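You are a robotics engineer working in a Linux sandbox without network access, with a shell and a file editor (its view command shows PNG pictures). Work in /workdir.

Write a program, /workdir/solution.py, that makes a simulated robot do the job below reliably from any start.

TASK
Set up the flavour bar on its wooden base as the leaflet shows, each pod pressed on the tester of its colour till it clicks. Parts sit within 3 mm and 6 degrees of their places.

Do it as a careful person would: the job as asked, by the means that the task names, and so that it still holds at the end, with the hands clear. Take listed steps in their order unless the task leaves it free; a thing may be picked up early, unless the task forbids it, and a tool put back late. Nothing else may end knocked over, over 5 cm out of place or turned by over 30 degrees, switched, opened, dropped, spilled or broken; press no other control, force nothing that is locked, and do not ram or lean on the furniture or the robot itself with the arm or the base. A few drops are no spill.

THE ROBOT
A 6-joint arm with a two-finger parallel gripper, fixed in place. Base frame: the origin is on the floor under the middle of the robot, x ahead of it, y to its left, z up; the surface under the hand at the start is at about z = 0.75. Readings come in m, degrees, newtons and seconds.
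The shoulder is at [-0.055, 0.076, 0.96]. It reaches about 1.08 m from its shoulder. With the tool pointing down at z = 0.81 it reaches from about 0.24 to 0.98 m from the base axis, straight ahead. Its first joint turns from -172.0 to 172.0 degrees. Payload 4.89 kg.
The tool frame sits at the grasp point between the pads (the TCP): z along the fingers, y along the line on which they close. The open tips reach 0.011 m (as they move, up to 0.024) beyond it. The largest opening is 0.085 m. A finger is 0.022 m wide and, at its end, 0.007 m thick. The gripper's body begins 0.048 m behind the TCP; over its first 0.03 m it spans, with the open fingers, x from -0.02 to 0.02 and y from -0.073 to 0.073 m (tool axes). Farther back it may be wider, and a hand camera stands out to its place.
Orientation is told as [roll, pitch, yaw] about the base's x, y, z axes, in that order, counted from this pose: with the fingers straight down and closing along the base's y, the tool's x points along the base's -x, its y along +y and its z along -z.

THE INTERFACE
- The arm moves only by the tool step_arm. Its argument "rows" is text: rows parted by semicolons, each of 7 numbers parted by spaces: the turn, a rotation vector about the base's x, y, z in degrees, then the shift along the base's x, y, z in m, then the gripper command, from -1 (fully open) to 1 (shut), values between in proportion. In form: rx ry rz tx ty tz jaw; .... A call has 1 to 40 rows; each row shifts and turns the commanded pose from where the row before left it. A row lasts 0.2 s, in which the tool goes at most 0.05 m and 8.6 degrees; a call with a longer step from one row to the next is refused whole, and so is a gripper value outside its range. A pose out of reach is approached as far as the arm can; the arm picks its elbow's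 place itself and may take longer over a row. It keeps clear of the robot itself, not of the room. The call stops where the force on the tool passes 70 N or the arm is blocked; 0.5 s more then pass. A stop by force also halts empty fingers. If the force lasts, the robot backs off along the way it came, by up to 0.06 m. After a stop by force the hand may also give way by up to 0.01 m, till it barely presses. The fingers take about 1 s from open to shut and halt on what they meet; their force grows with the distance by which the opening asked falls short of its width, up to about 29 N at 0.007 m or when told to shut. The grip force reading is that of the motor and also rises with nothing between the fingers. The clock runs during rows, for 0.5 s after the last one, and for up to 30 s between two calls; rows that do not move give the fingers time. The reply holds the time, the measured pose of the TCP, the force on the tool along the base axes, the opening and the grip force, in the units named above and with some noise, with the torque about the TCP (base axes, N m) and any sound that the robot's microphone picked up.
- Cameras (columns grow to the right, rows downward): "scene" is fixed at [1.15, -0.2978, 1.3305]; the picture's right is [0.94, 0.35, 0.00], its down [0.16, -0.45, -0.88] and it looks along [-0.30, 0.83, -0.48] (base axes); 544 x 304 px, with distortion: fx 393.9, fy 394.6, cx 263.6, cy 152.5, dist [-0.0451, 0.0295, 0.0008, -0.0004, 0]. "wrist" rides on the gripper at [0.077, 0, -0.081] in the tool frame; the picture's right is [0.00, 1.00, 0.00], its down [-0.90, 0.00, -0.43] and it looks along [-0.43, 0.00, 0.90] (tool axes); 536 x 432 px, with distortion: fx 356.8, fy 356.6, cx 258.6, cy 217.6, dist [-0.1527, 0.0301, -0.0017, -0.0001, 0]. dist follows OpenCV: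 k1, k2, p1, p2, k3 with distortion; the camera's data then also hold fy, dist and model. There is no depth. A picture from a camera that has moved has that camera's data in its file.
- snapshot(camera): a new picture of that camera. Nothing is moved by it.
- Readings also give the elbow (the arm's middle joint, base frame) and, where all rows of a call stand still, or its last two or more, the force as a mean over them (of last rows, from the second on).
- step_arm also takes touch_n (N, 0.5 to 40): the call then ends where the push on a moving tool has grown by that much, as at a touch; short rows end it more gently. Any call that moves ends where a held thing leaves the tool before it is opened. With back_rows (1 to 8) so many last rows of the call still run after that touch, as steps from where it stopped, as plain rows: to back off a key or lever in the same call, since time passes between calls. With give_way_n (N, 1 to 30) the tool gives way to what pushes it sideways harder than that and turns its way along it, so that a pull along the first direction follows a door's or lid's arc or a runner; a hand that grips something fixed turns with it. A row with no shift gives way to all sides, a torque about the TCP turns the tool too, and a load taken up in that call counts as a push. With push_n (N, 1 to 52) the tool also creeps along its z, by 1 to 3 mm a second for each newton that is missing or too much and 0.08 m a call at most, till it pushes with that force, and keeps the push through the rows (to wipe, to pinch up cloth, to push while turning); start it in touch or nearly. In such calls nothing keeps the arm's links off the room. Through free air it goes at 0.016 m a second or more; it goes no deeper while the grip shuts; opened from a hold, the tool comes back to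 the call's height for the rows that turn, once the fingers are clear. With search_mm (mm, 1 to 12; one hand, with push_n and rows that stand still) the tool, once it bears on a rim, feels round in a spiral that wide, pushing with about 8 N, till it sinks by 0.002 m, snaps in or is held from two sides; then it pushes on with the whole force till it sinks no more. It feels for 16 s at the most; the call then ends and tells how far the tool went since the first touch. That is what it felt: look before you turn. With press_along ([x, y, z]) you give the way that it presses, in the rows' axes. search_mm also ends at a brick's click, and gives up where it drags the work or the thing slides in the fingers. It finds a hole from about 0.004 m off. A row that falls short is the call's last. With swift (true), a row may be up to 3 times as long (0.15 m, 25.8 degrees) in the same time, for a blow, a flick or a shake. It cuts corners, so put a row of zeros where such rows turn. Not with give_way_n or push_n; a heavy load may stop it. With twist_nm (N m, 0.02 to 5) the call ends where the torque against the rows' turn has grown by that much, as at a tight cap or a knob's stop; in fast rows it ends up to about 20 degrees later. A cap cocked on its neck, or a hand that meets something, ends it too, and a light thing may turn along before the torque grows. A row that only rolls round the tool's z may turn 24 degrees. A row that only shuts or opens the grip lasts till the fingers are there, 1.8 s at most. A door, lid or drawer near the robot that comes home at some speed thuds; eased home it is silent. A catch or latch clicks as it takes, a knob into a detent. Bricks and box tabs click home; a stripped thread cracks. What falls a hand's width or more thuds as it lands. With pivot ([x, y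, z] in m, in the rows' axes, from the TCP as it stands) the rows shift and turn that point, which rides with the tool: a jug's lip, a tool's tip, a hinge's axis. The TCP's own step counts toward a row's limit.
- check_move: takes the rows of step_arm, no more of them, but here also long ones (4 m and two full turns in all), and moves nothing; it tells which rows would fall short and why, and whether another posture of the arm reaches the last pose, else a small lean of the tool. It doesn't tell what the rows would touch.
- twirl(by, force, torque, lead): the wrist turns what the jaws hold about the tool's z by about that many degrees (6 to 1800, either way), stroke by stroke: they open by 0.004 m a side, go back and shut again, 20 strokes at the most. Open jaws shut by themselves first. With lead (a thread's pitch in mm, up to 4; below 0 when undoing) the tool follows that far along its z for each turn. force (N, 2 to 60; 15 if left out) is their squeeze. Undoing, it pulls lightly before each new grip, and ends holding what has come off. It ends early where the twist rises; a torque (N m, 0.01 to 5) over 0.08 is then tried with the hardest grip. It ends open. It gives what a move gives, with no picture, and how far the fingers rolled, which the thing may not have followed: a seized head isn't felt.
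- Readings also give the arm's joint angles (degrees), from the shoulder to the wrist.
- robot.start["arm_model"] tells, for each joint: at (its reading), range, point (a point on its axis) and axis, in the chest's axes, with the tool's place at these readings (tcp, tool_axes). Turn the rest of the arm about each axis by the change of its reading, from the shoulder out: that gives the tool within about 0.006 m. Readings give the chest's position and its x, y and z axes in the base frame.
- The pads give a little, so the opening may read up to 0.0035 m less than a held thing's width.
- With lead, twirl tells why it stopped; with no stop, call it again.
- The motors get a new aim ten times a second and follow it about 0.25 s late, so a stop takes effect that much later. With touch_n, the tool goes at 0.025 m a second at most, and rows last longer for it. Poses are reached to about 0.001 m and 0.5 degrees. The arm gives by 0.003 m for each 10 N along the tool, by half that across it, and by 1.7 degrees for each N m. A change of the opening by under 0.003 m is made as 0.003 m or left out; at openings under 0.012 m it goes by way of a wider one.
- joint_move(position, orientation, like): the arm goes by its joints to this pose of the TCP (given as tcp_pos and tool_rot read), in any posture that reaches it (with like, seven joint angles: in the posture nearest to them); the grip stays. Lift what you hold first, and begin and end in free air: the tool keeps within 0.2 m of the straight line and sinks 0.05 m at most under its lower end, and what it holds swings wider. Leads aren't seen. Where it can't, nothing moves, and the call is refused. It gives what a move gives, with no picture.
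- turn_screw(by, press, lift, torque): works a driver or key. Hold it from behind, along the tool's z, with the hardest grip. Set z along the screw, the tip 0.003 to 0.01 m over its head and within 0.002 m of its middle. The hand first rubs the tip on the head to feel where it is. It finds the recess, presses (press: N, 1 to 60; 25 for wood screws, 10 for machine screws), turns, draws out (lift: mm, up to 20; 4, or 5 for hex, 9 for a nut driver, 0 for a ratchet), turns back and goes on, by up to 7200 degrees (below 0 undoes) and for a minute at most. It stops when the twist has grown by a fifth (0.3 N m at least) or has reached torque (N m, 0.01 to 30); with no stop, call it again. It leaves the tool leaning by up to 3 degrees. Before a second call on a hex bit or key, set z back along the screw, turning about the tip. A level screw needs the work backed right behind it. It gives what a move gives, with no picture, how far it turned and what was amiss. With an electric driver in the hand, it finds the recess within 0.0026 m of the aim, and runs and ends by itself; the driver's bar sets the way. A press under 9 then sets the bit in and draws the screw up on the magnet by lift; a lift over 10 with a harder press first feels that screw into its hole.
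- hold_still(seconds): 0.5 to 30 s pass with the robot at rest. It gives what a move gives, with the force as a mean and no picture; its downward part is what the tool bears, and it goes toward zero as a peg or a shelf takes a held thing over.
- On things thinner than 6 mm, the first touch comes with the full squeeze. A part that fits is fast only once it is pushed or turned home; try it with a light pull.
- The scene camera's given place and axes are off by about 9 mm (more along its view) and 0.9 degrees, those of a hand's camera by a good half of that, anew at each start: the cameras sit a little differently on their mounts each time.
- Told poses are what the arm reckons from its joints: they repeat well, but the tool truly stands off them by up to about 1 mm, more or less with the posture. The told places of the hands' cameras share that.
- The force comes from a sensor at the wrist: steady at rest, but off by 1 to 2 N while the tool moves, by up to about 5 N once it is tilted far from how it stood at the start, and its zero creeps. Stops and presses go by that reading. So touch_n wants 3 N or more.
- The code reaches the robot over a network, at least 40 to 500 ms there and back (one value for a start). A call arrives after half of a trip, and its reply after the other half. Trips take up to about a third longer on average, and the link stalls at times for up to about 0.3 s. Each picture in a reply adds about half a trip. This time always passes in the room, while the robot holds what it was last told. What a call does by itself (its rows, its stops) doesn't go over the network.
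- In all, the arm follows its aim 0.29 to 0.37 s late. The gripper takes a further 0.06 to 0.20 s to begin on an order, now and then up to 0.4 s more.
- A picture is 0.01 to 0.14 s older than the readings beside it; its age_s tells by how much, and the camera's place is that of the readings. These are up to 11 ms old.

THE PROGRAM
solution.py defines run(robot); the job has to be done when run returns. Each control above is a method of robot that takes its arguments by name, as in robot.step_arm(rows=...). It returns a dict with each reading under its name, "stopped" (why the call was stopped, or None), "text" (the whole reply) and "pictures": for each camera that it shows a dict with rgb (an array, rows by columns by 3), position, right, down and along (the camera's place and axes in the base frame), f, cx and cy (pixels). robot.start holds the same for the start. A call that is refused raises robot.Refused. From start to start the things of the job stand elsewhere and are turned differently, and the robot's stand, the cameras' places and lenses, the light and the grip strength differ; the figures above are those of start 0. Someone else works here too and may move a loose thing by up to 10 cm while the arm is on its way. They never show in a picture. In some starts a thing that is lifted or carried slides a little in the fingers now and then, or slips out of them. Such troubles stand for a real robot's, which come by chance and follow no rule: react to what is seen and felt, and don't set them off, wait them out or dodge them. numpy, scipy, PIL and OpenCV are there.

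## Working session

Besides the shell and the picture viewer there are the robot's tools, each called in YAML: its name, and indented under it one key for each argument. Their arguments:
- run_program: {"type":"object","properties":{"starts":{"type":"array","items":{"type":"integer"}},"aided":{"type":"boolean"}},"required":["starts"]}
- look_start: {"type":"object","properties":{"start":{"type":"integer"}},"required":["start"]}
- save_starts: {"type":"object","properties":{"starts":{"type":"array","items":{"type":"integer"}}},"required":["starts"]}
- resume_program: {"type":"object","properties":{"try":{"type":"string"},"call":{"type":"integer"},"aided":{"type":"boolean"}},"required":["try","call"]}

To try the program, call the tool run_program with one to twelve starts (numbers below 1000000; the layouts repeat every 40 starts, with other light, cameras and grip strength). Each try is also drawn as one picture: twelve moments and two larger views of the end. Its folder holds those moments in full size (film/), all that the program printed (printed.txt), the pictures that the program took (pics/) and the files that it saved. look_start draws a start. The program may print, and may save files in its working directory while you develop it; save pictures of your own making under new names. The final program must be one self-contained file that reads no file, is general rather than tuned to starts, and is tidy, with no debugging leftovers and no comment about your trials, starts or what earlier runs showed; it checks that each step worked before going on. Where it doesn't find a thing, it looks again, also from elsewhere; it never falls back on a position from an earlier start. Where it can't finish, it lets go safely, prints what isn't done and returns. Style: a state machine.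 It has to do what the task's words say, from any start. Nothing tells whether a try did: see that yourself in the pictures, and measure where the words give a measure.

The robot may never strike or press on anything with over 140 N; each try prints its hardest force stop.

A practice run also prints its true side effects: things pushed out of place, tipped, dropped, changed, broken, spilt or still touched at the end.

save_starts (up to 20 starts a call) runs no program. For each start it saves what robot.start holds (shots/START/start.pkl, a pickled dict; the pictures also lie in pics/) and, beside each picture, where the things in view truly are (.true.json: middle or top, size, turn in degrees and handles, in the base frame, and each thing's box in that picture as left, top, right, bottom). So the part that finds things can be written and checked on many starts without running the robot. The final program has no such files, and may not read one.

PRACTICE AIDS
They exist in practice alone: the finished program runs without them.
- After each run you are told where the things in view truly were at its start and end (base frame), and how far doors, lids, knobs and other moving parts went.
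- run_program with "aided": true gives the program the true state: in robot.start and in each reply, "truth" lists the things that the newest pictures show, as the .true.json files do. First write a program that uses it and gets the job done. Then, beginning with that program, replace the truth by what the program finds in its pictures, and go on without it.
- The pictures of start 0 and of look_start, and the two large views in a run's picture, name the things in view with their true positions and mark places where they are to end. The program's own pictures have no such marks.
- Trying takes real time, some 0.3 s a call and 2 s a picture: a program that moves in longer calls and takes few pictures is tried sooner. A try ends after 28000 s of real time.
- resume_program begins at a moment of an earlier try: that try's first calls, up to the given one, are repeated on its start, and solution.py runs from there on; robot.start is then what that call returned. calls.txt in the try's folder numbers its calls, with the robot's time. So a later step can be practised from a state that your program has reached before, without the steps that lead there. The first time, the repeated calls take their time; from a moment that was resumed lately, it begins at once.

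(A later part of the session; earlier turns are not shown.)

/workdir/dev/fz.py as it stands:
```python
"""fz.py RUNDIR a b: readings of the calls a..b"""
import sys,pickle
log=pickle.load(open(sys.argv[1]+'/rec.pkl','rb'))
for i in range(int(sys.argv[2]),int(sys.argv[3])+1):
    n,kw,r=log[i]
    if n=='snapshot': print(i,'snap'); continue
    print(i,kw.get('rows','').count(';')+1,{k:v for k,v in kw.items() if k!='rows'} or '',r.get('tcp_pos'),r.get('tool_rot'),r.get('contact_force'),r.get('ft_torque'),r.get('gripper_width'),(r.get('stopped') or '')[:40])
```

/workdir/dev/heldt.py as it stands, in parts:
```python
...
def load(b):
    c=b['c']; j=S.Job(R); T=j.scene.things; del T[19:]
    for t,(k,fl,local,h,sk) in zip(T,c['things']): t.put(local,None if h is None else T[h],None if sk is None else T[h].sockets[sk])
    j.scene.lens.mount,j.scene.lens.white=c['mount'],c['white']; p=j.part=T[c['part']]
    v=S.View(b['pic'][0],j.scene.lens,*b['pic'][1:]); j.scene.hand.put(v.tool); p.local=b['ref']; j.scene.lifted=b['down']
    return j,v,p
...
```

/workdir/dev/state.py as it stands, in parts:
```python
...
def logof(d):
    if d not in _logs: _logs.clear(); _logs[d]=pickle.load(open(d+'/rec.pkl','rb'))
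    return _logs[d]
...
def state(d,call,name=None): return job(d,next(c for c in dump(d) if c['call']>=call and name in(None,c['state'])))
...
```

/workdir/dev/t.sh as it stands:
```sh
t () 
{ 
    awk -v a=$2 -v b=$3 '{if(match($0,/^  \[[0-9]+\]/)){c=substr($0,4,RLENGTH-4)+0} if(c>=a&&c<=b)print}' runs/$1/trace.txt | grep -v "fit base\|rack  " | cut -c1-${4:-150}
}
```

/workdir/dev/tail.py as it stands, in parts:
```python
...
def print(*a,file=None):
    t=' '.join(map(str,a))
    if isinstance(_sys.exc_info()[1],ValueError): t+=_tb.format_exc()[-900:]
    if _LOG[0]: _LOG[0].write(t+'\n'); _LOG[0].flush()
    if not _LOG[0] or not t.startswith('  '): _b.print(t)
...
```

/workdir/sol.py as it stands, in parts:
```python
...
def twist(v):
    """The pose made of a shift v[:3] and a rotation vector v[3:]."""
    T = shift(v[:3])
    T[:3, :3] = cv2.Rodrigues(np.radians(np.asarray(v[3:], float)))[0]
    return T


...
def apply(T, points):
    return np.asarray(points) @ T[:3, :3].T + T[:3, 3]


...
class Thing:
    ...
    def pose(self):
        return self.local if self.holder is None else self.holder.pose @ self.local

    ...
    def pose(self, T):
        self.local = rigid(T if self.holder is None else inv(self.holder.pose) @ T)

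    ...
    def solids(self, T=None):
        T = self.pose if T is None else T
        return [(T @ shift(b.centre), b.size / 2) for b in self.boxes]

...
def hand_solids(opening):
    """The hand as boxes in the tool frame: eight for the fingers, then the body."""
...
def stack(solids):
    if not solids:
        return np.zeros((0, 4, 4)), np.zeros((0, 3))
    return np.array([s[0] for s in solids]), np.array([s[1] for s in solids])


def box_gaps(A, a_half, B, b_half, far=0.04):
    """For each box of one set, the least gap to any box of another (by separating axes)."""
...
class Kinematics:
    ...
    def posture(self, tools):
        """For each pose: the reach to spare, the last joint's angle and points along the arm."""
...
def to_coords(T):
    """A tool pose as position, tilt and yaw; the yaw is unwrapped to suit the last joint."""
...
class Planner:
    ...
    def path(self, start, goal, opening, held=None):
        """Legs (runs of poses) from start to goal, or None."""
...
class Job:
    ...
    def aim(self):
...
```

View /workdir/v/a.png

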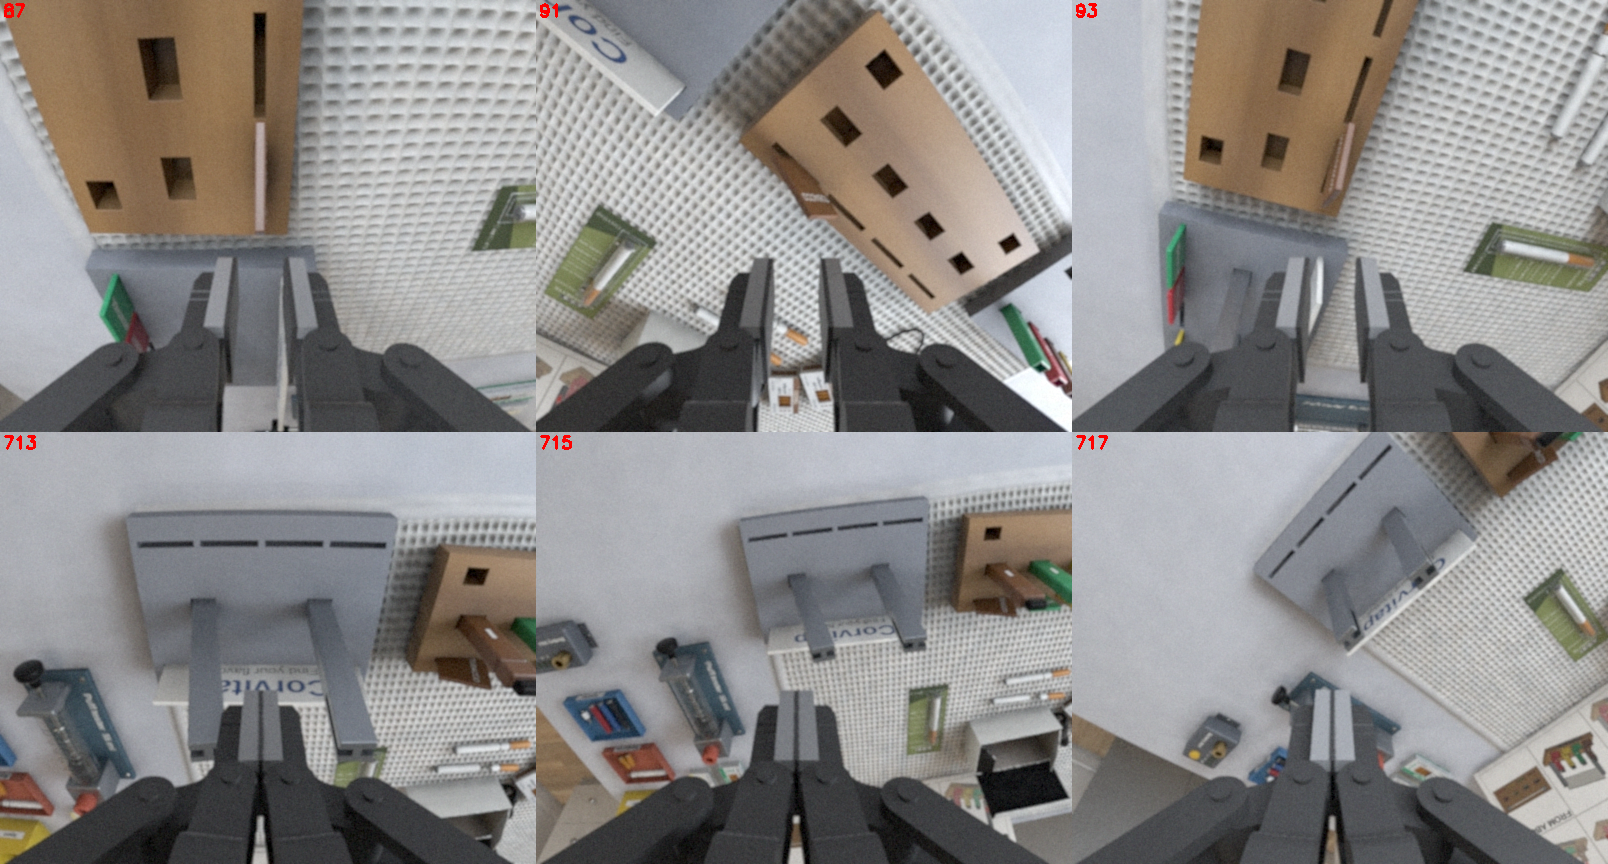

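```bash
cd /workdir && python3 - <<'E'
import pickle
log=pickle.load(open('/workdir/runs/020_start21/rec.pkl','rb')); last=None
for i in range(1,720):
    r=log[i][2]
    if log[i][0]!='snapshot': continue
    for t in r['truth']:
        if 'post' in t['name'] and t['centre'][0]>.95 and t['tilt']!=last: print(i,t['name'],t['centre'],t['yaw'],t['tilt']); last=t['tilt']
E
cat src/p2_plan.py
```

```text
2 grooved post [0.976, 0.245, 0.834] -49.0 0
143 grooved post [0.972, 0.249, 0.835] -49.0 8
# ------------------------------------------------------------------ planning

Grasp = namedtuple("Grasp", "cost local width lean")  # local: the tool in the part's frame
Plan = namedtuple("Plan", "grasp opening goal cost")
Nudge = namedtuple("Nudge", "tool travel pressing")


class Goal(namedtuple("Goal", "holder socket local depth cost")):
    """A place for a part in the holder's frame (the room's if None), depth deep in a hole."""

    @property
    def pose(self):
        return self.local if self.holder is None else self.holder.pose @ self.local


HOVER = 0.011
STAND_OFF = 0.022
DRAG = 0.025
LEAST_OPENING = 0.0125
GRIP_DEPTH = {"plate": 0.02, "tester": 0.026, "pod": 0.0135, "post": 0.03, "header": 0.018}


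def line(A, B, step=0.012):
    """Poses on the straight way from A to B, both included."""
    d = B[:3, 3] - A[:3, 3]
    spin = untwist(B @ inv(A))[3:]
    n = int(max(1, np.ceil(np.linalg.norm(d) / step), np.ceil(np.linalg.norm(spin) / 5)))
    return [shift(A[:3, 3] + d * k / n) @ twist(np.r_[0, 0, 0, spin * k / n]) @ shift(-A[:3, 3]) @ A
            for k in range(n + 1)]


def to_coords(T):
    """A tool pose as position, tilt and yaw; the yaw is unwrapped to suit the last joint."""
    z = T[:3, 2]
    tilt = unit(np.cross(-UP, z)) * tilt_of(-z)
    level = twist(np.r_[0, 0, 0, -tilt]) @ T @ DOWN_TOOL
    ahead = np.degrees(np.arctan2(T[1, 3], T[0, 3])) - 8
    yaw = ahead + (np.degrees(np.arctan2(level[1, 0], level[0, 0])) - ahead + 180) % 360 - 180
    return np.r_[T[:3, 3], tilt[:2], yaw]


def from_coords(c):
    return twist(np.r_[c[:5], 0]) @ turn("z", c[5]) @ DOWN_TOOL


def stride(a, b, step=0.04, angle=8.0):
    """How many steps the way between two sets of coordinates takes."""
    return max(np.linalg.norm(b[:3] - a[:3]) / step,
               (np.linalg.norm(b[3:5] - a[3:5]) + abs(b[5] - a[5])) / angle)


def sweep(a, b, step=0.04, angle=8.0):
    n = int(max(1, np.ceil(stride(a, b, step, angle))))
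    return [from_coords(a + (b - a) * k / n) for k in range(n + 1)]


def leaning(part, lean):
    """The part's pose when it is tipped within the play of its socket."""
    foot = shift(0, 0, -part.size[2] / 2 + 0.006)
    return part.pose @ foot @ twist(np.r_[0, 0, 0, lean]) @ inv(foot)


def lies_flat(part):
    return part.thin and abs(part.pose[2, :3]).argmax() == 1


def opening_for(width, wide=False):
    return max(width + (0.012 if wide else 0.006), LEAST_OPENING)


def floor_under(part, T):
    return min(part.lowest(T), TABLE_Z + MAT) - 0.004


def way_up(T):
    """The direction in which a part at a pose is lifted off or set in."""
    return T[:3, 2] if T[2, 2] > 0.99 else UP


def way_out(tool):
    """The direction in which the open hand comes to a part and leaves it."""
    return UP if abs(tool[2, 1]) < 0.5 else -tool[:3, 2]


def grasps(part):
    """All ways to take the part as it stands or lies."""
    R = part.pose[:3, :3]
    vertical = int(abs(R[2]).argmax())
    up = np.eye(3)[vertical] * np.sign(R[2, vertical])
    stands, flat = vertical == 2, lies_flat(part)
    pad = np.stack(np.meshgrid(np.linspace(-0.01, 0.01, 11), np.arange(0.001, 0.037, 0.002)), -1)
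    found = []
    for closing in {0, 1, 2} - {vertical}:
        width = part.size[closing]
        in_a_row = part.kind == "plate" and closing == 0 and part.socket is not None
        if width > 0.07 or in_a_row:
            continue
        lengthwise = 3 - vertical - closing
        along = np.eye(3)[lengthwise]
        face = part.boxes[-1] if closing == 2 else part.boxes[0]
        length, height = face.size[lengthwise], face.size[vertical]
        room = length / 2 - (0.008 if stands else 0.005 if flat else 0.001)
        offsets = np.linspace(-room, room, 15 if length > 0.1 else 5) if room > 0.005 else [0.0]
        full = GRIP_DEPTH[part.kind] if stands else min(0.02, (height + part.size[vertical]) / 2 - 0.001)
        if flat:
            depths = [0.001]
        else:
            depths = [full] if part.socket else [full, full - 0.002, 0.6 * full]
        thin_side = closing == 1 and part.kind in ("tester", "pod", "post")
        leans = (0, -2, 2, -4, 4) if part.socket is not None and closing == 1 else (0,)
        for depth, pitch, offset in itertools.product(depths, range(-70, 71, 5 if length > 0.1 else 10), offsets):
            pitch = pitch + (0 if stands or abs(pitch) < 25 else 5 * np.sign(pitch))
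            s, c = np.sin(np.radians(pitch)), np.cos(np.radians(pitch))
            z = s * along - c * up
            sink = depth - 0.011 * abs(s) * (not stands or part.kind == "pod")
            bite = min(sink, height / 2) if not stands else sink / 2
            lead = np.clip(0.022 * s, -0.0075, 0.0075) if flat else min(bite * s / c, 0.012 * s, key=abs)
            tip = face.centre + up * (height / 2 - sink) + along * (offset + lead)
            tip[closing] = 0.0
            points = tip + pad[..., :1] * (c * along + s * up) - pad[..., 1:] * z - face.centre
            area = ((abs(points @ along) < length / 2) & (abs(points @ up) < height / 2)).sum() * 4.0
            most = min(length, 0.022) * min(full, height) * 1e6
            if area < 0.3 * most and not flat:
                continue
            for side, lean in itertools.product((1, -1), leans):
                y = np.eye(3)[closing] * side
                G = shift(tip - z * tip_reach(width))
                G[:3, :3] = np.c_[np.cross(y, z), y, z]
                cost = (12 * abs(offset) + 1.5 * max(0, 1 - area / most) + 0.25 * abs(lean) + 4 * (1 - depth / depths[0])
                        + 1.0 * thin_side + 0.5 * (closing == 2))
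                found.append(Grasp(cost, G, width, tuple(along * lean)))
    return found


def wander(a, b, free):
    """A winding route between two sets of coordinates, grown in free steps from either end, or None."""
    random = np.random.default_rng(0)
    trees = [[a]], [[b]]
    for k in range(500):
        own, other = trees[k % 2], trees[1 - k % 2]
        aim = a + (b - a) * random.random(6)
        aim = aim * np.r_[1, 1, 1, [random.random()] * 2, 1] + random.normal((0, 0, 0.08, 0, 0, 0), (0.1, 0.1, 0.1, 15, 15, 35))
        route = min(own, key=lambda r: stride(r[-1], aim))
        step = route[-1] + (aim - route[-1]) * min(1.0, random.uniform(0.5, 3) / stride(route[-1], aim))
        if free(route[-1], step):
            own.append(route + [step])
            back = min(other, key=lambda r: stride(r[-1], step))
            if free(step, back[-1]):
                whole = own[-1] + back[::-1]
                route = [0]
                while route[-1] < len(whole) - 1:
                    i = route[-1]
                    route.append(next(j for j in range(len(whole) - 1, i, -1) if j == i + 1 or free(whole[i], whole[j])))
                return [whole[i] for i in route][::-1 if k % 2 else 1]
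    return None


class Planner:
    """Chooses grasps, views and paths that the arm can reach and that touch nothing."""

    def __init__(self, kinematics, things):
        self.kin, self.things = kinematics, things

    def obstacles(self, without=()):
        return stack([s for t in self.things if t.known and not any(t.rides_on(w) for w in without)
                      for s in t.solids()])

    def gaps(self, tools, opening, obstacles, load=(), floor=TABLE_Z + MAT):
        """The clearance of hand, load and arm at each of the tool poses; the fingertips may go down to floor."""
        tools = np.asarray(tools)
        local, half = stack(hand_solids(opening) + list(load))
        boxes = tools[:, None] @ local
        low = boxes[..., 2, 3] - (abs(boxes[..., 2, :3]) * half).sum(-1) - TABLE_Z - MAT
        low[:, 8:11] -= 0.02
        low[:, :4] += TABLE_Z + MAT - floor
        near = box_gaps(boxes.reshape(-1, 4, 4), np.tile(half, (len(tools), 1)), *obstacles).reshape(low.shape)
        _, _, chain, radii = self.kin.posture(tools)
        B, b_half = obstacles
        inside = (chain[:, :, None, None] - B[:, None, :3, 3]) @ B[:, :3, :3]
        distance = np.linalg.norm(np.maximum(abs(inside[..., 0, :]) - b_half, 0), axis=-1).min(-1, initial=1.0)
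        return np.c_[low, near, np.minimum(distance, chain[..., 2] - TABLE_Z - 0.05) - radii].min(1)

    def gap(self, tools, opening, obstacles, load=(), floor=TABLE_Z + MAT):
        return self.gaps(tools, opening, obstacles, load, floor).min()

    def path(self, start, goal, opening, held=None):
        """Legs (runs of poses) from start to goal, or None."""
        obstacles = self.obstacles([held] if held else [])
        load = held.solids(held.local) if held else ()
        a, b = to_coords(start), to_coords(goal)
        ends = [self.gap([T], opening, obstacles, load) for T in (start, goal)]
        if ends[1] < -0.001:
            return None
        reach = min(self.kin.spare([start]), self.kin.spare([goal]), 0.003) - 0.0005
        tried = {}

        def free(p, q, wanted=0.02):
            key = (p.tobytes(), q.tobytes(), wanted)
            if key not in tried:
                tools = np.array(sweep(p, q, 0.012, 4))
                need = np.full(len(tools), wanted)
                for end, room in zip((start, goal), ends):
                    away = np.linalg.norm(tools[:, :3, 3] - end[:3, 3], axis=1)
                    need = np.minimum(need, room - 0.002 + 12.5 * wanted * np.maximum(away - 0.04, 0))
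                levels = np.floor(need / 0.003).astype(int)
                tried[key] = self.kin.spare(tools) > reach and all(
                    self.gap(tools[levels == k], opening, obstacles, load) > need[levels == k].min()
                    for k in np.unique(levels))
            return tried[key]

        def vias(c):
            inward = -unit(np.r_[c[:2] - self.kin.shoulder[:2], 0])
            moves = [UP * rise + inward * back
                     for rise in (0.02, 0.05, 0.09, 0.14, 0.2) for back in (0, 0.03, 0.08, 0.16)]
            moves += [inward * back + np.cross(UP, inward) * aside + UP * rise
                      for back in (0.08, 0.2) for aside in (-0.08, 0, 0.08) for rise in (0, 0.03, 0.1)]
            return [c] + [c + np.r_[m, 0, 0, 0] for m in moves]

        def length(route):
            return sum(stride(p, q) + 2 * (p is not q) for p, q in zip(route, route[1:]))

        if not free(a, b):
            firsts = [p for p in vias(a) if p is a or free(a, p)]
            lasts = [q for q in vias(b) if q is b or free(q, b)]
            routes = sorted(([a, p, q, b] for p in firsts for q in lasts), key=length)
            route = next((r for r in routes[:150] + routes[150::12] if free(r[1], r[2])), None)
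            route = route or wander(a, b, lambda p, q: free(p, q, 0.012))
        else:
            route = [a, b]
        return route and [sweep(p, q) for p, q in zip(route, route[1:]) if p is not q]

    def views(self, target, distance, opening, held, yaws, pitches):
        """Tool poses, in order of merit, from which the hand camera sees a point."""
        obstacles = self.obstacles([held] if held else [])
        load = held.solids(held.local) if held else ()
        ahead = np.degrees(np.arctan2(target[1], target[0]))
        for more, pitch, yaw in itertools.product((0, 0.04, 0.08, 0.14), pitches, yaws):
            T = turn("z", ahead + yaw) @ turn("y", pitch) @ DOWN_TOOL
            ray = unit(CAMERA_ALONG + (0.12, 0, 0))
            T[:3, 3] = target - T[:3, :3] @ (CAMERA_AT + ray * (distance + more))
            if self.kin.spare([T]) > 0.01 and self.gap([T], opening, obstacles, load) > 0.025:
                yield T

    def stand_off(self, part, T, tool, opening):
        """How far the open hand must back away to be well clear of the part at pose T."""
        local, half = stack(hand_solids(opening)[:2])
        out = way_out(tool)
        tips = tool @ local
        nearest = (tips[:, :3, 3] @ out - (abs(out @ tips[:, :3, :3]) * half).sum(-1)).min()
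        return T[:3, 3] @ out + abs(out @ T[:3, :3]) @ part.size / 2 - nearest + STAND_OFF

    def handling(self, part, T, grasp, opening, depth, obstacles):
        """The clearance and the spare reach of the hand at a part, down to it and up from it."""
        tool = T @ grasp.local
        out = way_out(tool)
        away = shift(out * self.stand_off(part, T, tool, opening)) @ tool
        lifted = shift(way_up(T) * (depth + HOVER + 0.004)) @ tool
        spare = self.kin.spare([tool, away, lifted])
        if spare < 0.001:
            return -1.0, spare
        floor = floor_under(part, T)
        run = line(tool, away)
        palm, palm_half = stack(hand_solids(opening)[6:])
        return min(self.gap(run, opening, obstacles, floor=floor),
                   self.gap(line(tool, lifted), grasp.width, obstacles, floor=floor),
                   box_gaps(tool @ palm[2:], palm_half[2:], *stack(part.solids(T))).min()), spare

    def plan(self, part, goals, barred=()):
        """The best grasp with which the part can be taken and set at one of the goals."""
        obstacles = self.obstacles([part])
        depth = part.socket.depth if part.socket else 0.0
        usable = [g for g in grasps(part)
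                  if not any(np.less(apart(g.local, b.local), (0.006, 15)).all() for b in barred)]
        if not usable or not goals:
            return None
        leans = {lean: leaning(part, lean) for lean in {g.lean for g in usable}}
        local = np.array([g.local for g in usable])

        def posture_cost(tools):
            spare, roll, _, _ = self.kin.posture(tools)
            tilt = np.degrees(np.arccos(np.clip(-tools[:, 2, 2], -1, 1)))
            cost = (tilt / 45) ** 2 + 0.01 * tilt + 0.3 * (roll / 150) ** 4
            return np.where((spare < 0.001) | (abs(roll) > self.kin.roll_limit - 4) | (tilt > 95), np.inf, cost)

        def blocked(tools, chosen, T):
            """A quick test of many grasps at once."""
            result, widths = ~chosen, np.array([g.width for g in usable])
            for width in set(widths[chosen]):
                k = chosen & (widths == width)
                result[k] = self.gaps(tools[k], opening_for(width), obstacles, floor=floor_under(part, T)) < 0.001
            return result

        tools = np.array([leans[g.lean] for g in usable]) @ local
        taking = [g.cost for g in usable] + posture_cost(tools)
        taking[blocked(tools, np.isfinite(taking), part.pose)] = np.inf
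        costs = np.array([taking + posture_cost(goal.pose @ local) + goal.cost for goal in goals])
        best, best_cost, picks, shut, tested = None, np.inf, {}, {}, Counter()
        for j, k in zip(*np.unravel_index(np.argsort(costs, axis=None), costs.shape)):
            if costs[j, k] >= best_cost:
                break
            grasp, goal = usable[k], goals[j]
            tested[j] += 1
            if tested[j] == 4:
                shut[j] = blocked(goal.pose @ local, costs[j] < best_cost, goal.pose)
            if j in shut and shut[j][k]:
                continue
            for wide in (True, False):
                opening = opening_for(grasp.width, wide)
                if (k, wide) not in picks:
                    picks[k, wide] = self.handling(part, leans[grasp.lean], grasp, opening, depth, obstacles)
                gap, spare = picks[k, wide]
                if gap > 0.001:
                    gap, spare = np.minimum((gap, spare), self.handling(
                        part, goal.pose, grasp, opening, goal.depth, obstacles))
                cost = costs[j, k] + 0.4 * (not wide) + 400 * max(0, 0.005 - gap) + 200 * max(0, 0.01 - spare)
                if gap > 0.001 and cost < best_cost:
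                    best, best_cost = Plan(grasp, opening, goal, cost), cost
        return best

    def pushing(self, part, spot, axis, travel):
        """A pose of the shut fingertips on a spot of the part, free to go on by travel."""
        obstacles = self.obstacles([part])
        inward = unit(np.r_[spot[:2] - self.kin.shoulder[:2], 0])
        upright = turn(unit(np.cross(UP, axis)), tilt_of(axis))
        own_yaw = np.degrees(np.arctan2(part.pose[1, 0], part.pose[0, 0]))
        ahead = np.degrees(np.arctan2(spot[1], spot[0]))
        yaws = sorted(own_yaw + np.arange(0, 360, 45), key=lambda a: (a - own_yaw) % 90 * 9 + abs((a - ahead + 180) % 360 - 180))
        for tilt, yaw in itertools.product((0, 4, 8, 15), yaws):
            T = shift(spot) @ turn(np.cross(inward, UP), tilt) @ upright @ turn("z", yaw) @ DOWN_TOOL
            T = T @ shift(0, 0, -tip_reach(0))
            run = line(shift(axis * STAND_OFF / 2) @ T, T) + line(T, shift(travel) @ T)
            if self.kin.spare(run) > 0.004 and self.gap(run, 0.0, obstacles, floor=TABLE_Z - MAT) > 0.002:
                return T
        return None

    def drags(self, part):
        """Level shifts that take a loose part away from its neighbours, the best first."""
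        obstacles = self.obstacles([part])

        def room(move):
            return box_gaps(*stack(part.solids(shift(move + UP * MAT) @ part.pose)), *obstacles).min()

        moves = [apply(turn("z", a), (DRAG, 0, 0)) for a in range(0, 360, 15)]
        free = [m for m in moves if min(room(m * k) for k in (0.15, 0.3, 0.6)) > room(0 * m) - 0.0005]
        return sorted(free, key=lambda m: -room(m))

    def nudges(self, part):
        """Ways to shift a loose part with the shut fingertips: pressing on its top, and pushing from behind."""
        body, half = part.solids()[0]
        middle, upward, longest = body[:3, 3], abs(body[2, :3]).argmax(), half.argmax()
        top = middle + body[:3, upward] * np.sign(body[2, upward]) * half[upward]
        tall = abs(body[2, :3]) @ half * 2
        from_above, from_behind = [], []
        for move in self.drags(part):
            way = unit(move)
            if upward != 2 and half[upward] < 0.015:
                ahead = 0.6 * half[longest] * body[:3, longest] * np.sign(way @ body[:3, longest])
                tools = (self.pushing(part, spot, UP, move) for spot in (top, top + ahead))
                from_above += [Nudge(tool, move, True) for tool in tools if tool is not None][:1]
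            if tall > 0.008:
                behind = middle - way * ((half / (abs(way @ body[:3, :3]) + 1e-9)).min() + 0.018)
                behind[2] = part.lowest() + max(0.005, 0.3 * tall)
                tool = self.pushing(part, behind, UP, move + way * 0.008)
                from_behind += [Nudge(tool, move + way * 0.008, False)] * (tool is not None)
        return [ways for ways in (from_above, from_behind) if ways]
```

```bash
cd /workdir && . dev/t.sh; export OMP_NUM_THREADS=1; python3 - <<'E'
import pickle
log=pickle.load(open('/workdir/runs/020_start21/rec.pkl','rb')); last=None
for i in range(95,146):
    r=log[i][2]
    if log[i][0]!='snapshot': continue
    print(i,[(t['name'][:12],t['centre'],t['yaw'],t['tilt']) for t in r['truth'] if 'post' in t['name'] or 'vanilla plate' in t['name']])
E
t 020_start21 132 143 | grep -v "fit vanilla"; python3 dev/fz.py runs/020_start21 134 143
```

```text
96 [('vanilla plat', [0.953, 0.193, 0.78], -49.0, 0), ('grooved post', [0.917, 0.313, 0.834], -49.0, 0), ('grooved post', [0.976, 0.245, 0.834], -49.0, 0)]
99 [('vanilla plat', [0.953, 0.193, 0.78], -49.0, 0), ('grooved post', [0.917, 0.313, 0.834], -49.0, 0), ('grooved post', [0.976, 0.245, 0.834], -49.0, 0)]
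105 [('vanilla plat', [0.953, 0.193, 0.78], -49.0, 0), ('grooved post', [0.917, 0.313, 0.834], -49.0, 0), ('grooved post', [0.976, 0.245, 0.834], -49.0, 0)]
108 [('vanilla plat', [0.953, 0.193, 0.78], -49.0, 0), ('grooved post', [0.917, 0.313, 0.834], -49.0, 0), ('grooved post', [0.976, 0.245, 0.834], -49.0, 0)]
111 [('vanilla plat', [0.953, 0.193, 0.78], -49.0, 0), ('grooved post', [0.917, 0.313, 0.834], -49.0, 0), ('grooved post', [0.976, 0.245, 0.834], -49.0, 0)]
132 [('vanilla plat', [0.953, 0.193, 0.78], -49.0, 0), ('grooved post', [0.917, 0.313, 0.834], -49.0, 0), ('grooved post', [0.976, 0.245, 0.834], -49.0, 0)]
134 [('vanilla plat', [0.953, 0.193, 0.78], -49.0, 0), ('grooved post', [0.917, 0.313, 0.834], -49.0, 0), ('grooved post', [0.976, 0.245, 0.834], -49.0, 0)]
137 [('vanilla plat', [0.953, 0.193, 0.78], -49.0, 0), ('grooved post', [0.917, 0.313, 0.834], -49.0, 0), ('grooved post', [0.976, 0.245, 0.834], -49.0, 0)]
143 [('vanilla plat', [0.8, 0.518, 0.865], 130.0, 8), ('grooved post', [0.919, 0.309, 0.834], -49.0, 0), ('grooved post', [0.972, 0.249, 0.835], -49.0, 8)]
  [132] CHECK menthol plate
       fit menthol plate  0.74 n56 [ 0.2  0.2  0.4 -0.1  0.5  0.1]
  [133] JUDGE menthol plate
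  [133] LOCATE vanilla plate
  [135] CHOOSE_GRASP vanilla plate
       plan cost 1.5 w4 open16 tilt 0/0 lean 4.0 at [11.9  0.  26.5] goal base 
  [135] APPROACH vanilla plate
  [138] GRASP vanilla plate
       feel 5.0 False left 1.1  F [-0.1, -0.1, 0.6]
       grip 4.0
     ## INJECTED SLIDE vanilla plate 13 -4
  [142] CARRY vanilla plate
134 snap
135 1  [0.8746, 0.258, 0.9394] [0.0, -20.1, 16.5] [-0.2, -1.4, -0.5] [0.19, -0.02, 0.02] 0.0158 
136 14  [0.9589, 0.1834, 0.8504] [4.0, 0.2, -48.6] [0.6, -0.2, -0.1] [0.02, 0.08, -0.01] 0.0158 
137 snap
138 2  [0.9589, 0.1836, 0.8392] [4.0, 0.2, -48.6] [0.3, 0.0, -0.3] [-0.02, 0.06, 0.02] 0.0158 
139 11 {'touch_n': 5.0} [0.9592, 0.1834, 0.8063] [4.0, 0.2, -49.1] [-0.1, -0.1, 0.6] [0.0, -0.03, 0.0] 0.0158 
140 1  [0.959, 0.1832, 0.8063] [3.8, 0.2, -49.0] [-0.5, -1.0, 0.2] [-0.02, 0.04, 0.1] 0.004 
141 6  [0.9578, 0.1815, 0.8351] [4.3, 0.5, -49.1] [0.3, -0.4, -0.5] [0.06, 0.06, 0.0] 0.004 
142 30  [0.7947, 0.5241, 0.8934] [-0.3, -4.1, 129.9] [-0.1, -0.3, 0.1] [0.02, 0.0, -0.01] 0.004 
143 snap
```

```bash
cd /workdir && export OMP_NUM_THREADS=1; cat > /tmp/g.py <<'E'
import sys; sys.path[:0]=['/workdir','/workdir/dev']
from state import *
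import sol as S
np.set_printoptions(suppress=True,precision=1,linewidth=200)
d='/workdir/runs/020_start21'; log=logof(d)
for call,name in ((138,'grasp'),(142,'carry')):
    j=state(d,call,name); posts=[t for t in j.scene.parts if t.kind=='post']
    T=j.arm.aim.copy()
    for c in ((138,139,141) if call==138 else (142,)):
      for row in log[c][1]['rows'].split(';'):
        v=np.array(row.split(),float); p=T[:3,3]+v[3:6]; T=S.twist(np.r_[0,0,0,v[:3]])@T; T[:3,3]=p
        sol=S.hand_solids(0.004 if c>139 else 0.016)+(j.part.solids(j.part.local) if call==142 else [])
        loc,half=S.stack(sol)
        g=[S.box_gaps(T@loc,half,*S.stack(q.solids())) for q in posts]
        if min(x.min() for x in g)<0.03: print(c,T[:3,3]*1e3,S.to_coords(T)[3:],[(round(x.min()*1e3,1),int(x.argmin())) for x in g])
    print([q.pose[:3,3]*1e3 for q in posts])
E
python3 /tmp/g.py
```

```text
138 [958.7 182.5 839.4] [  2.7  -2.9 -48.9] [(np.float64(7.4), 8), (np.float64(23.5), 10)]
138 [958.7 182.5 839.4] [  2.7  -2.9 -48.9] [(np.float64(7.4), 8), (np.float64(23.5), 10)]
139 [958.7 182.4 836.4] [  2.7  -2.9 -48.9] [(np.float64(7.4), 8), (np.float64(23.5), 10)]
139 [958.7 182.4 833.4] [  2.7  -2.9 -48.9] [(np.float64(7.4), 8), (np.float64(23.5), 10)]
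139 [958.7 182.4 830.5] [  2.7  -2.9 -48.9] [(np.float64(7.4), 8), (np.float64(23.5), 10)]
139 [958.7 182.3 827.5] [  2.7  -2.9 -48.9] [(np.float64(7.5), 8), (np.float64(23.5), 10)]
139 [958.7 182.3 824.5] [  2.7  -2.9 -48.9] [(np.float64(7.5), 8), (np.float64(23.5), 10)]
139 [958.7 182.3 821.6] [  2.7  -2.9 -48.9] [(np.float64(7.5), 8), (np.float64(23.5), 10)]
139 [958.7 182.2 818.6] [  2.7  -2.9 -48.9] [(np.float64(7.5), 8), (np.float64(23.5), 10)]
139 [958.7 182.2 815.6] [  2.7  -2.9 -48.9] [(np.float64(7.6), 8), (np.float64(23.5), 10)]
139 [958.7 182.2 812.7] [  2.7  -2.9 -48.9] [(np.float64(7.6), 8), (np.float64(23.6), 10)]
139 [958.7 182.2 809.7] [  2.7  -2.9 -48.9] [(np.float64(7.6), 8), (np.float64(23.6), 10)]
139 [958.7 182.1 806.8] [  2.7  -2.9 -48.9] [(np.float64(7.6), 8), (np.float64(23.6), 10)]
141 [958.4 181.9 812.3] [  2.7  -2.9 -48.9] [(np.float64(7.7), 8), (np.float64(24.0), 10)]
141 [958.1 181.6 817.9] [  2.7  -2.9 -48.9] [(np.float64(7.7), 8), (np.float64(24.4), 10)]
141 [957.8 181.3 823.5] [  2.7  -2.9 -48.9] [(np.float64(7.7), 8), (np.float64(24.7), 10)]
141 [957.5 181.1 829.1] [  2.7  -2.9 -48.9] [(np.float64(7.7), 8), (np.float64(25.1), 10)]
141 [957.3 180.8 834.7] [  2.7  -2.9 -48.9] [(np.float64(7.7), 8), (np.float64(25.5), 10)]
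141 [957.3 180.8 834.7] [  2.7  -2.9 -48.9] [(np.float64(7.7), 8), (np.float64(25.5), 10)]
[array([975.8, 245.4, 834.8]), array([916.6, 313.2, 834.8])]
142 [941.8 157.7 859.8] [  2.9  -2.9 -48.9] [(np.float64(16.8), 8), (np.float64(40.0), 0)]
142 [840.9 323.6 912.9] [ 3.   0.  47.9] [(np.float64(40.0), 0), (np.float64(26.2), 7)]
[array([975.8, 245.4, 834.8]), array([916.6, 313.2, 834.8])]
```

```bash
cd /workdir && export OMP_NUM_THREADS=1; cat > /tmp/g.py <<'E'
import sys; sys.path[:0]=['/workdir','/workdir/dev']
from state import *
import sol as S
np.set_printoptions(suppress=True,precision=0,linewidth=200)
d='/workdir/runs/020_start21'; log=logof(d)
j=state(d,142,'carry'); posts=[t for t in j.scene.parts if t.kind=='post']
T=j.arm.aim.copy()
for row in log[142][1]['rows'].split(';')[:20]:
    v=np.array(row.split(),float); p=T[:3,3]+v[3:6]; T=S.twist(np.r_[0,0,0,v[:3]])@T; T[:3,3]=p
    loc,half=S.stack(S.hand_solids(0.004)+j.part.solids(j.part.local))
    g=S.box_gaps(T@loc,half,*S.stack(posts[0].solids()),far=0.2)
    ch=j.planner.kin.posture(T[None]); top=S.apply(posts[0].pose,(0,0,.0775))
    print(T[:3,3]*1e3,S.to_coords(T)[3:],round(g.min()*1e3,1),int(g.argmin()),'roll',ch[1].round(),'arm',((np.linalg.norm(ch[2][0]-top,axis=1)-ch[3]).min()*1e3).round())
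for i in (139,141,142): print(log[i][2]['joint angles'],log[i][2]['clock'],log[i][2]['text'][:200])
E
python3 /tmp/g.py; ls runs/020_start21; grep -i -A6 "side eff" runs/020_start21/*.txt | head
```

```text
[942. 158. 860.] [  3.  -3. -49.] 16.8 8 roll [50.] arm 106.0
[926. 134. 885.] [  3.  -3. -49.] 47.1 8 roll [48.] arm 144.0
[911. 111. 910.] [  3.  -3. -49.] 79.1 8 roll [47.] arm 181.0
[895.  87. 935.] [  3.  -3. -49.] 111.1 8 roll [45.] arm 219.0
[895.  87. 935.] [  3.  -3. -49.] 111.1 8 roll [45.] arm 219.0
[891. 105. 933.] [  3.  -3. -41.] 93.8 8 roll [39.] arm 208.0
[887. 123. 931.] [  3.  -2. -34.] 82.3 8 roll [32.] arm 198.0
[882. 142. 930.] [  3.  -2. -27.] 68.9 8 roll [26.] arm 189.0
[878. 160. 928.] [  3.  -2. -19.] 65.8 8 roll [20.] arm 181.0
[874. 178. 926.] [  3.  -2. -12.] 63.6 8 roll [14.] arm 174.0
[870. 196. 925.] [ 3. -2. -4.] 71.5 4 roll [8.] arm 169.0
[866. 214. 923.] [ 3. -1.  3.] 79.0 9 roll [2.] arm 165.0
[862. 233. 921.] [ 3. -1. 11.] 77.0 9 roll [-5.] arm 163.0
[857. 251. 920.] [ 3. -1. 18.] 75.2 9 roll [-11.] arm 163.0
[853. 269. 918.] [ 3. -1. 26.] 72.5 8 roll [-17.] arm 164.0
[849. 287. 916.] [ 3. -0. 33.] 63.7 8 roll [-23.] arm 167.0
[845. 305. 915.] [ 3. -0. 40.] 68.5 8 roll [-29.] arm 171.0
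[841. 324. 913.] [ 3.  0. 48.] 80.2 8 roll [-35.] arm 177.0
[837. 342. 911.] [ 3.  0. 55.] 96.1 8 roll [-42.] arm 185.0
[833. 360. 910.] [ 3.  0. 63.] 106.1 8 roll [-48.] arm 193.0
[2.4, 72.2, 0.0, 24.7, 99.8, 87.4, 51.6] 203.2 clock: 203.2
tcp_pos: [0.9592, 0.1834, 0.8063]
tool_rot: [4.0, 0.2, -49.1]
contact_force: [-0.1, -0.1, 0.6]
ft_torque: [0.0, -0.03, 0.0]
gripper_width: 0.0158
gripper_force: 0.1
joint angles: [2.4, 72
[2.2, 70.6, 0.0, 23.9, 97.4, 86.9, 51.4] 206.3 clock: 206.3
tcp_pos: [0.9578, 0.1815, 0.8351]
tool_rot: [4.3, 0.5, -49.1]
contact_force: [0.3, -0.4, -0.5]
ft_torque: [0.06, 0.06, 0.0]
gripper_width: 0.004
gripper_force: 32.5
joint angles: [2.2, 70
[25.9, 71.3, 0.0, 12.8, 83.4, 85.9, -104.0] 213.3 clock: 213.3
tcp_pos: [0.7947, 0.5241, 0.8934]
tool_rot: [-0.3, -4.1, 129.9]
contact_force: [-0.1, -0.3, 0.1]
ft_torque: [0.02, 0.0, -0.01]
gripper_width: 0.004
gripper_force: 32.8
joint angles: [25.9
calls.txt
film
film.png
pics
printed.txt
rec.pkl
solution.py
states.pkl
trace.txt
```

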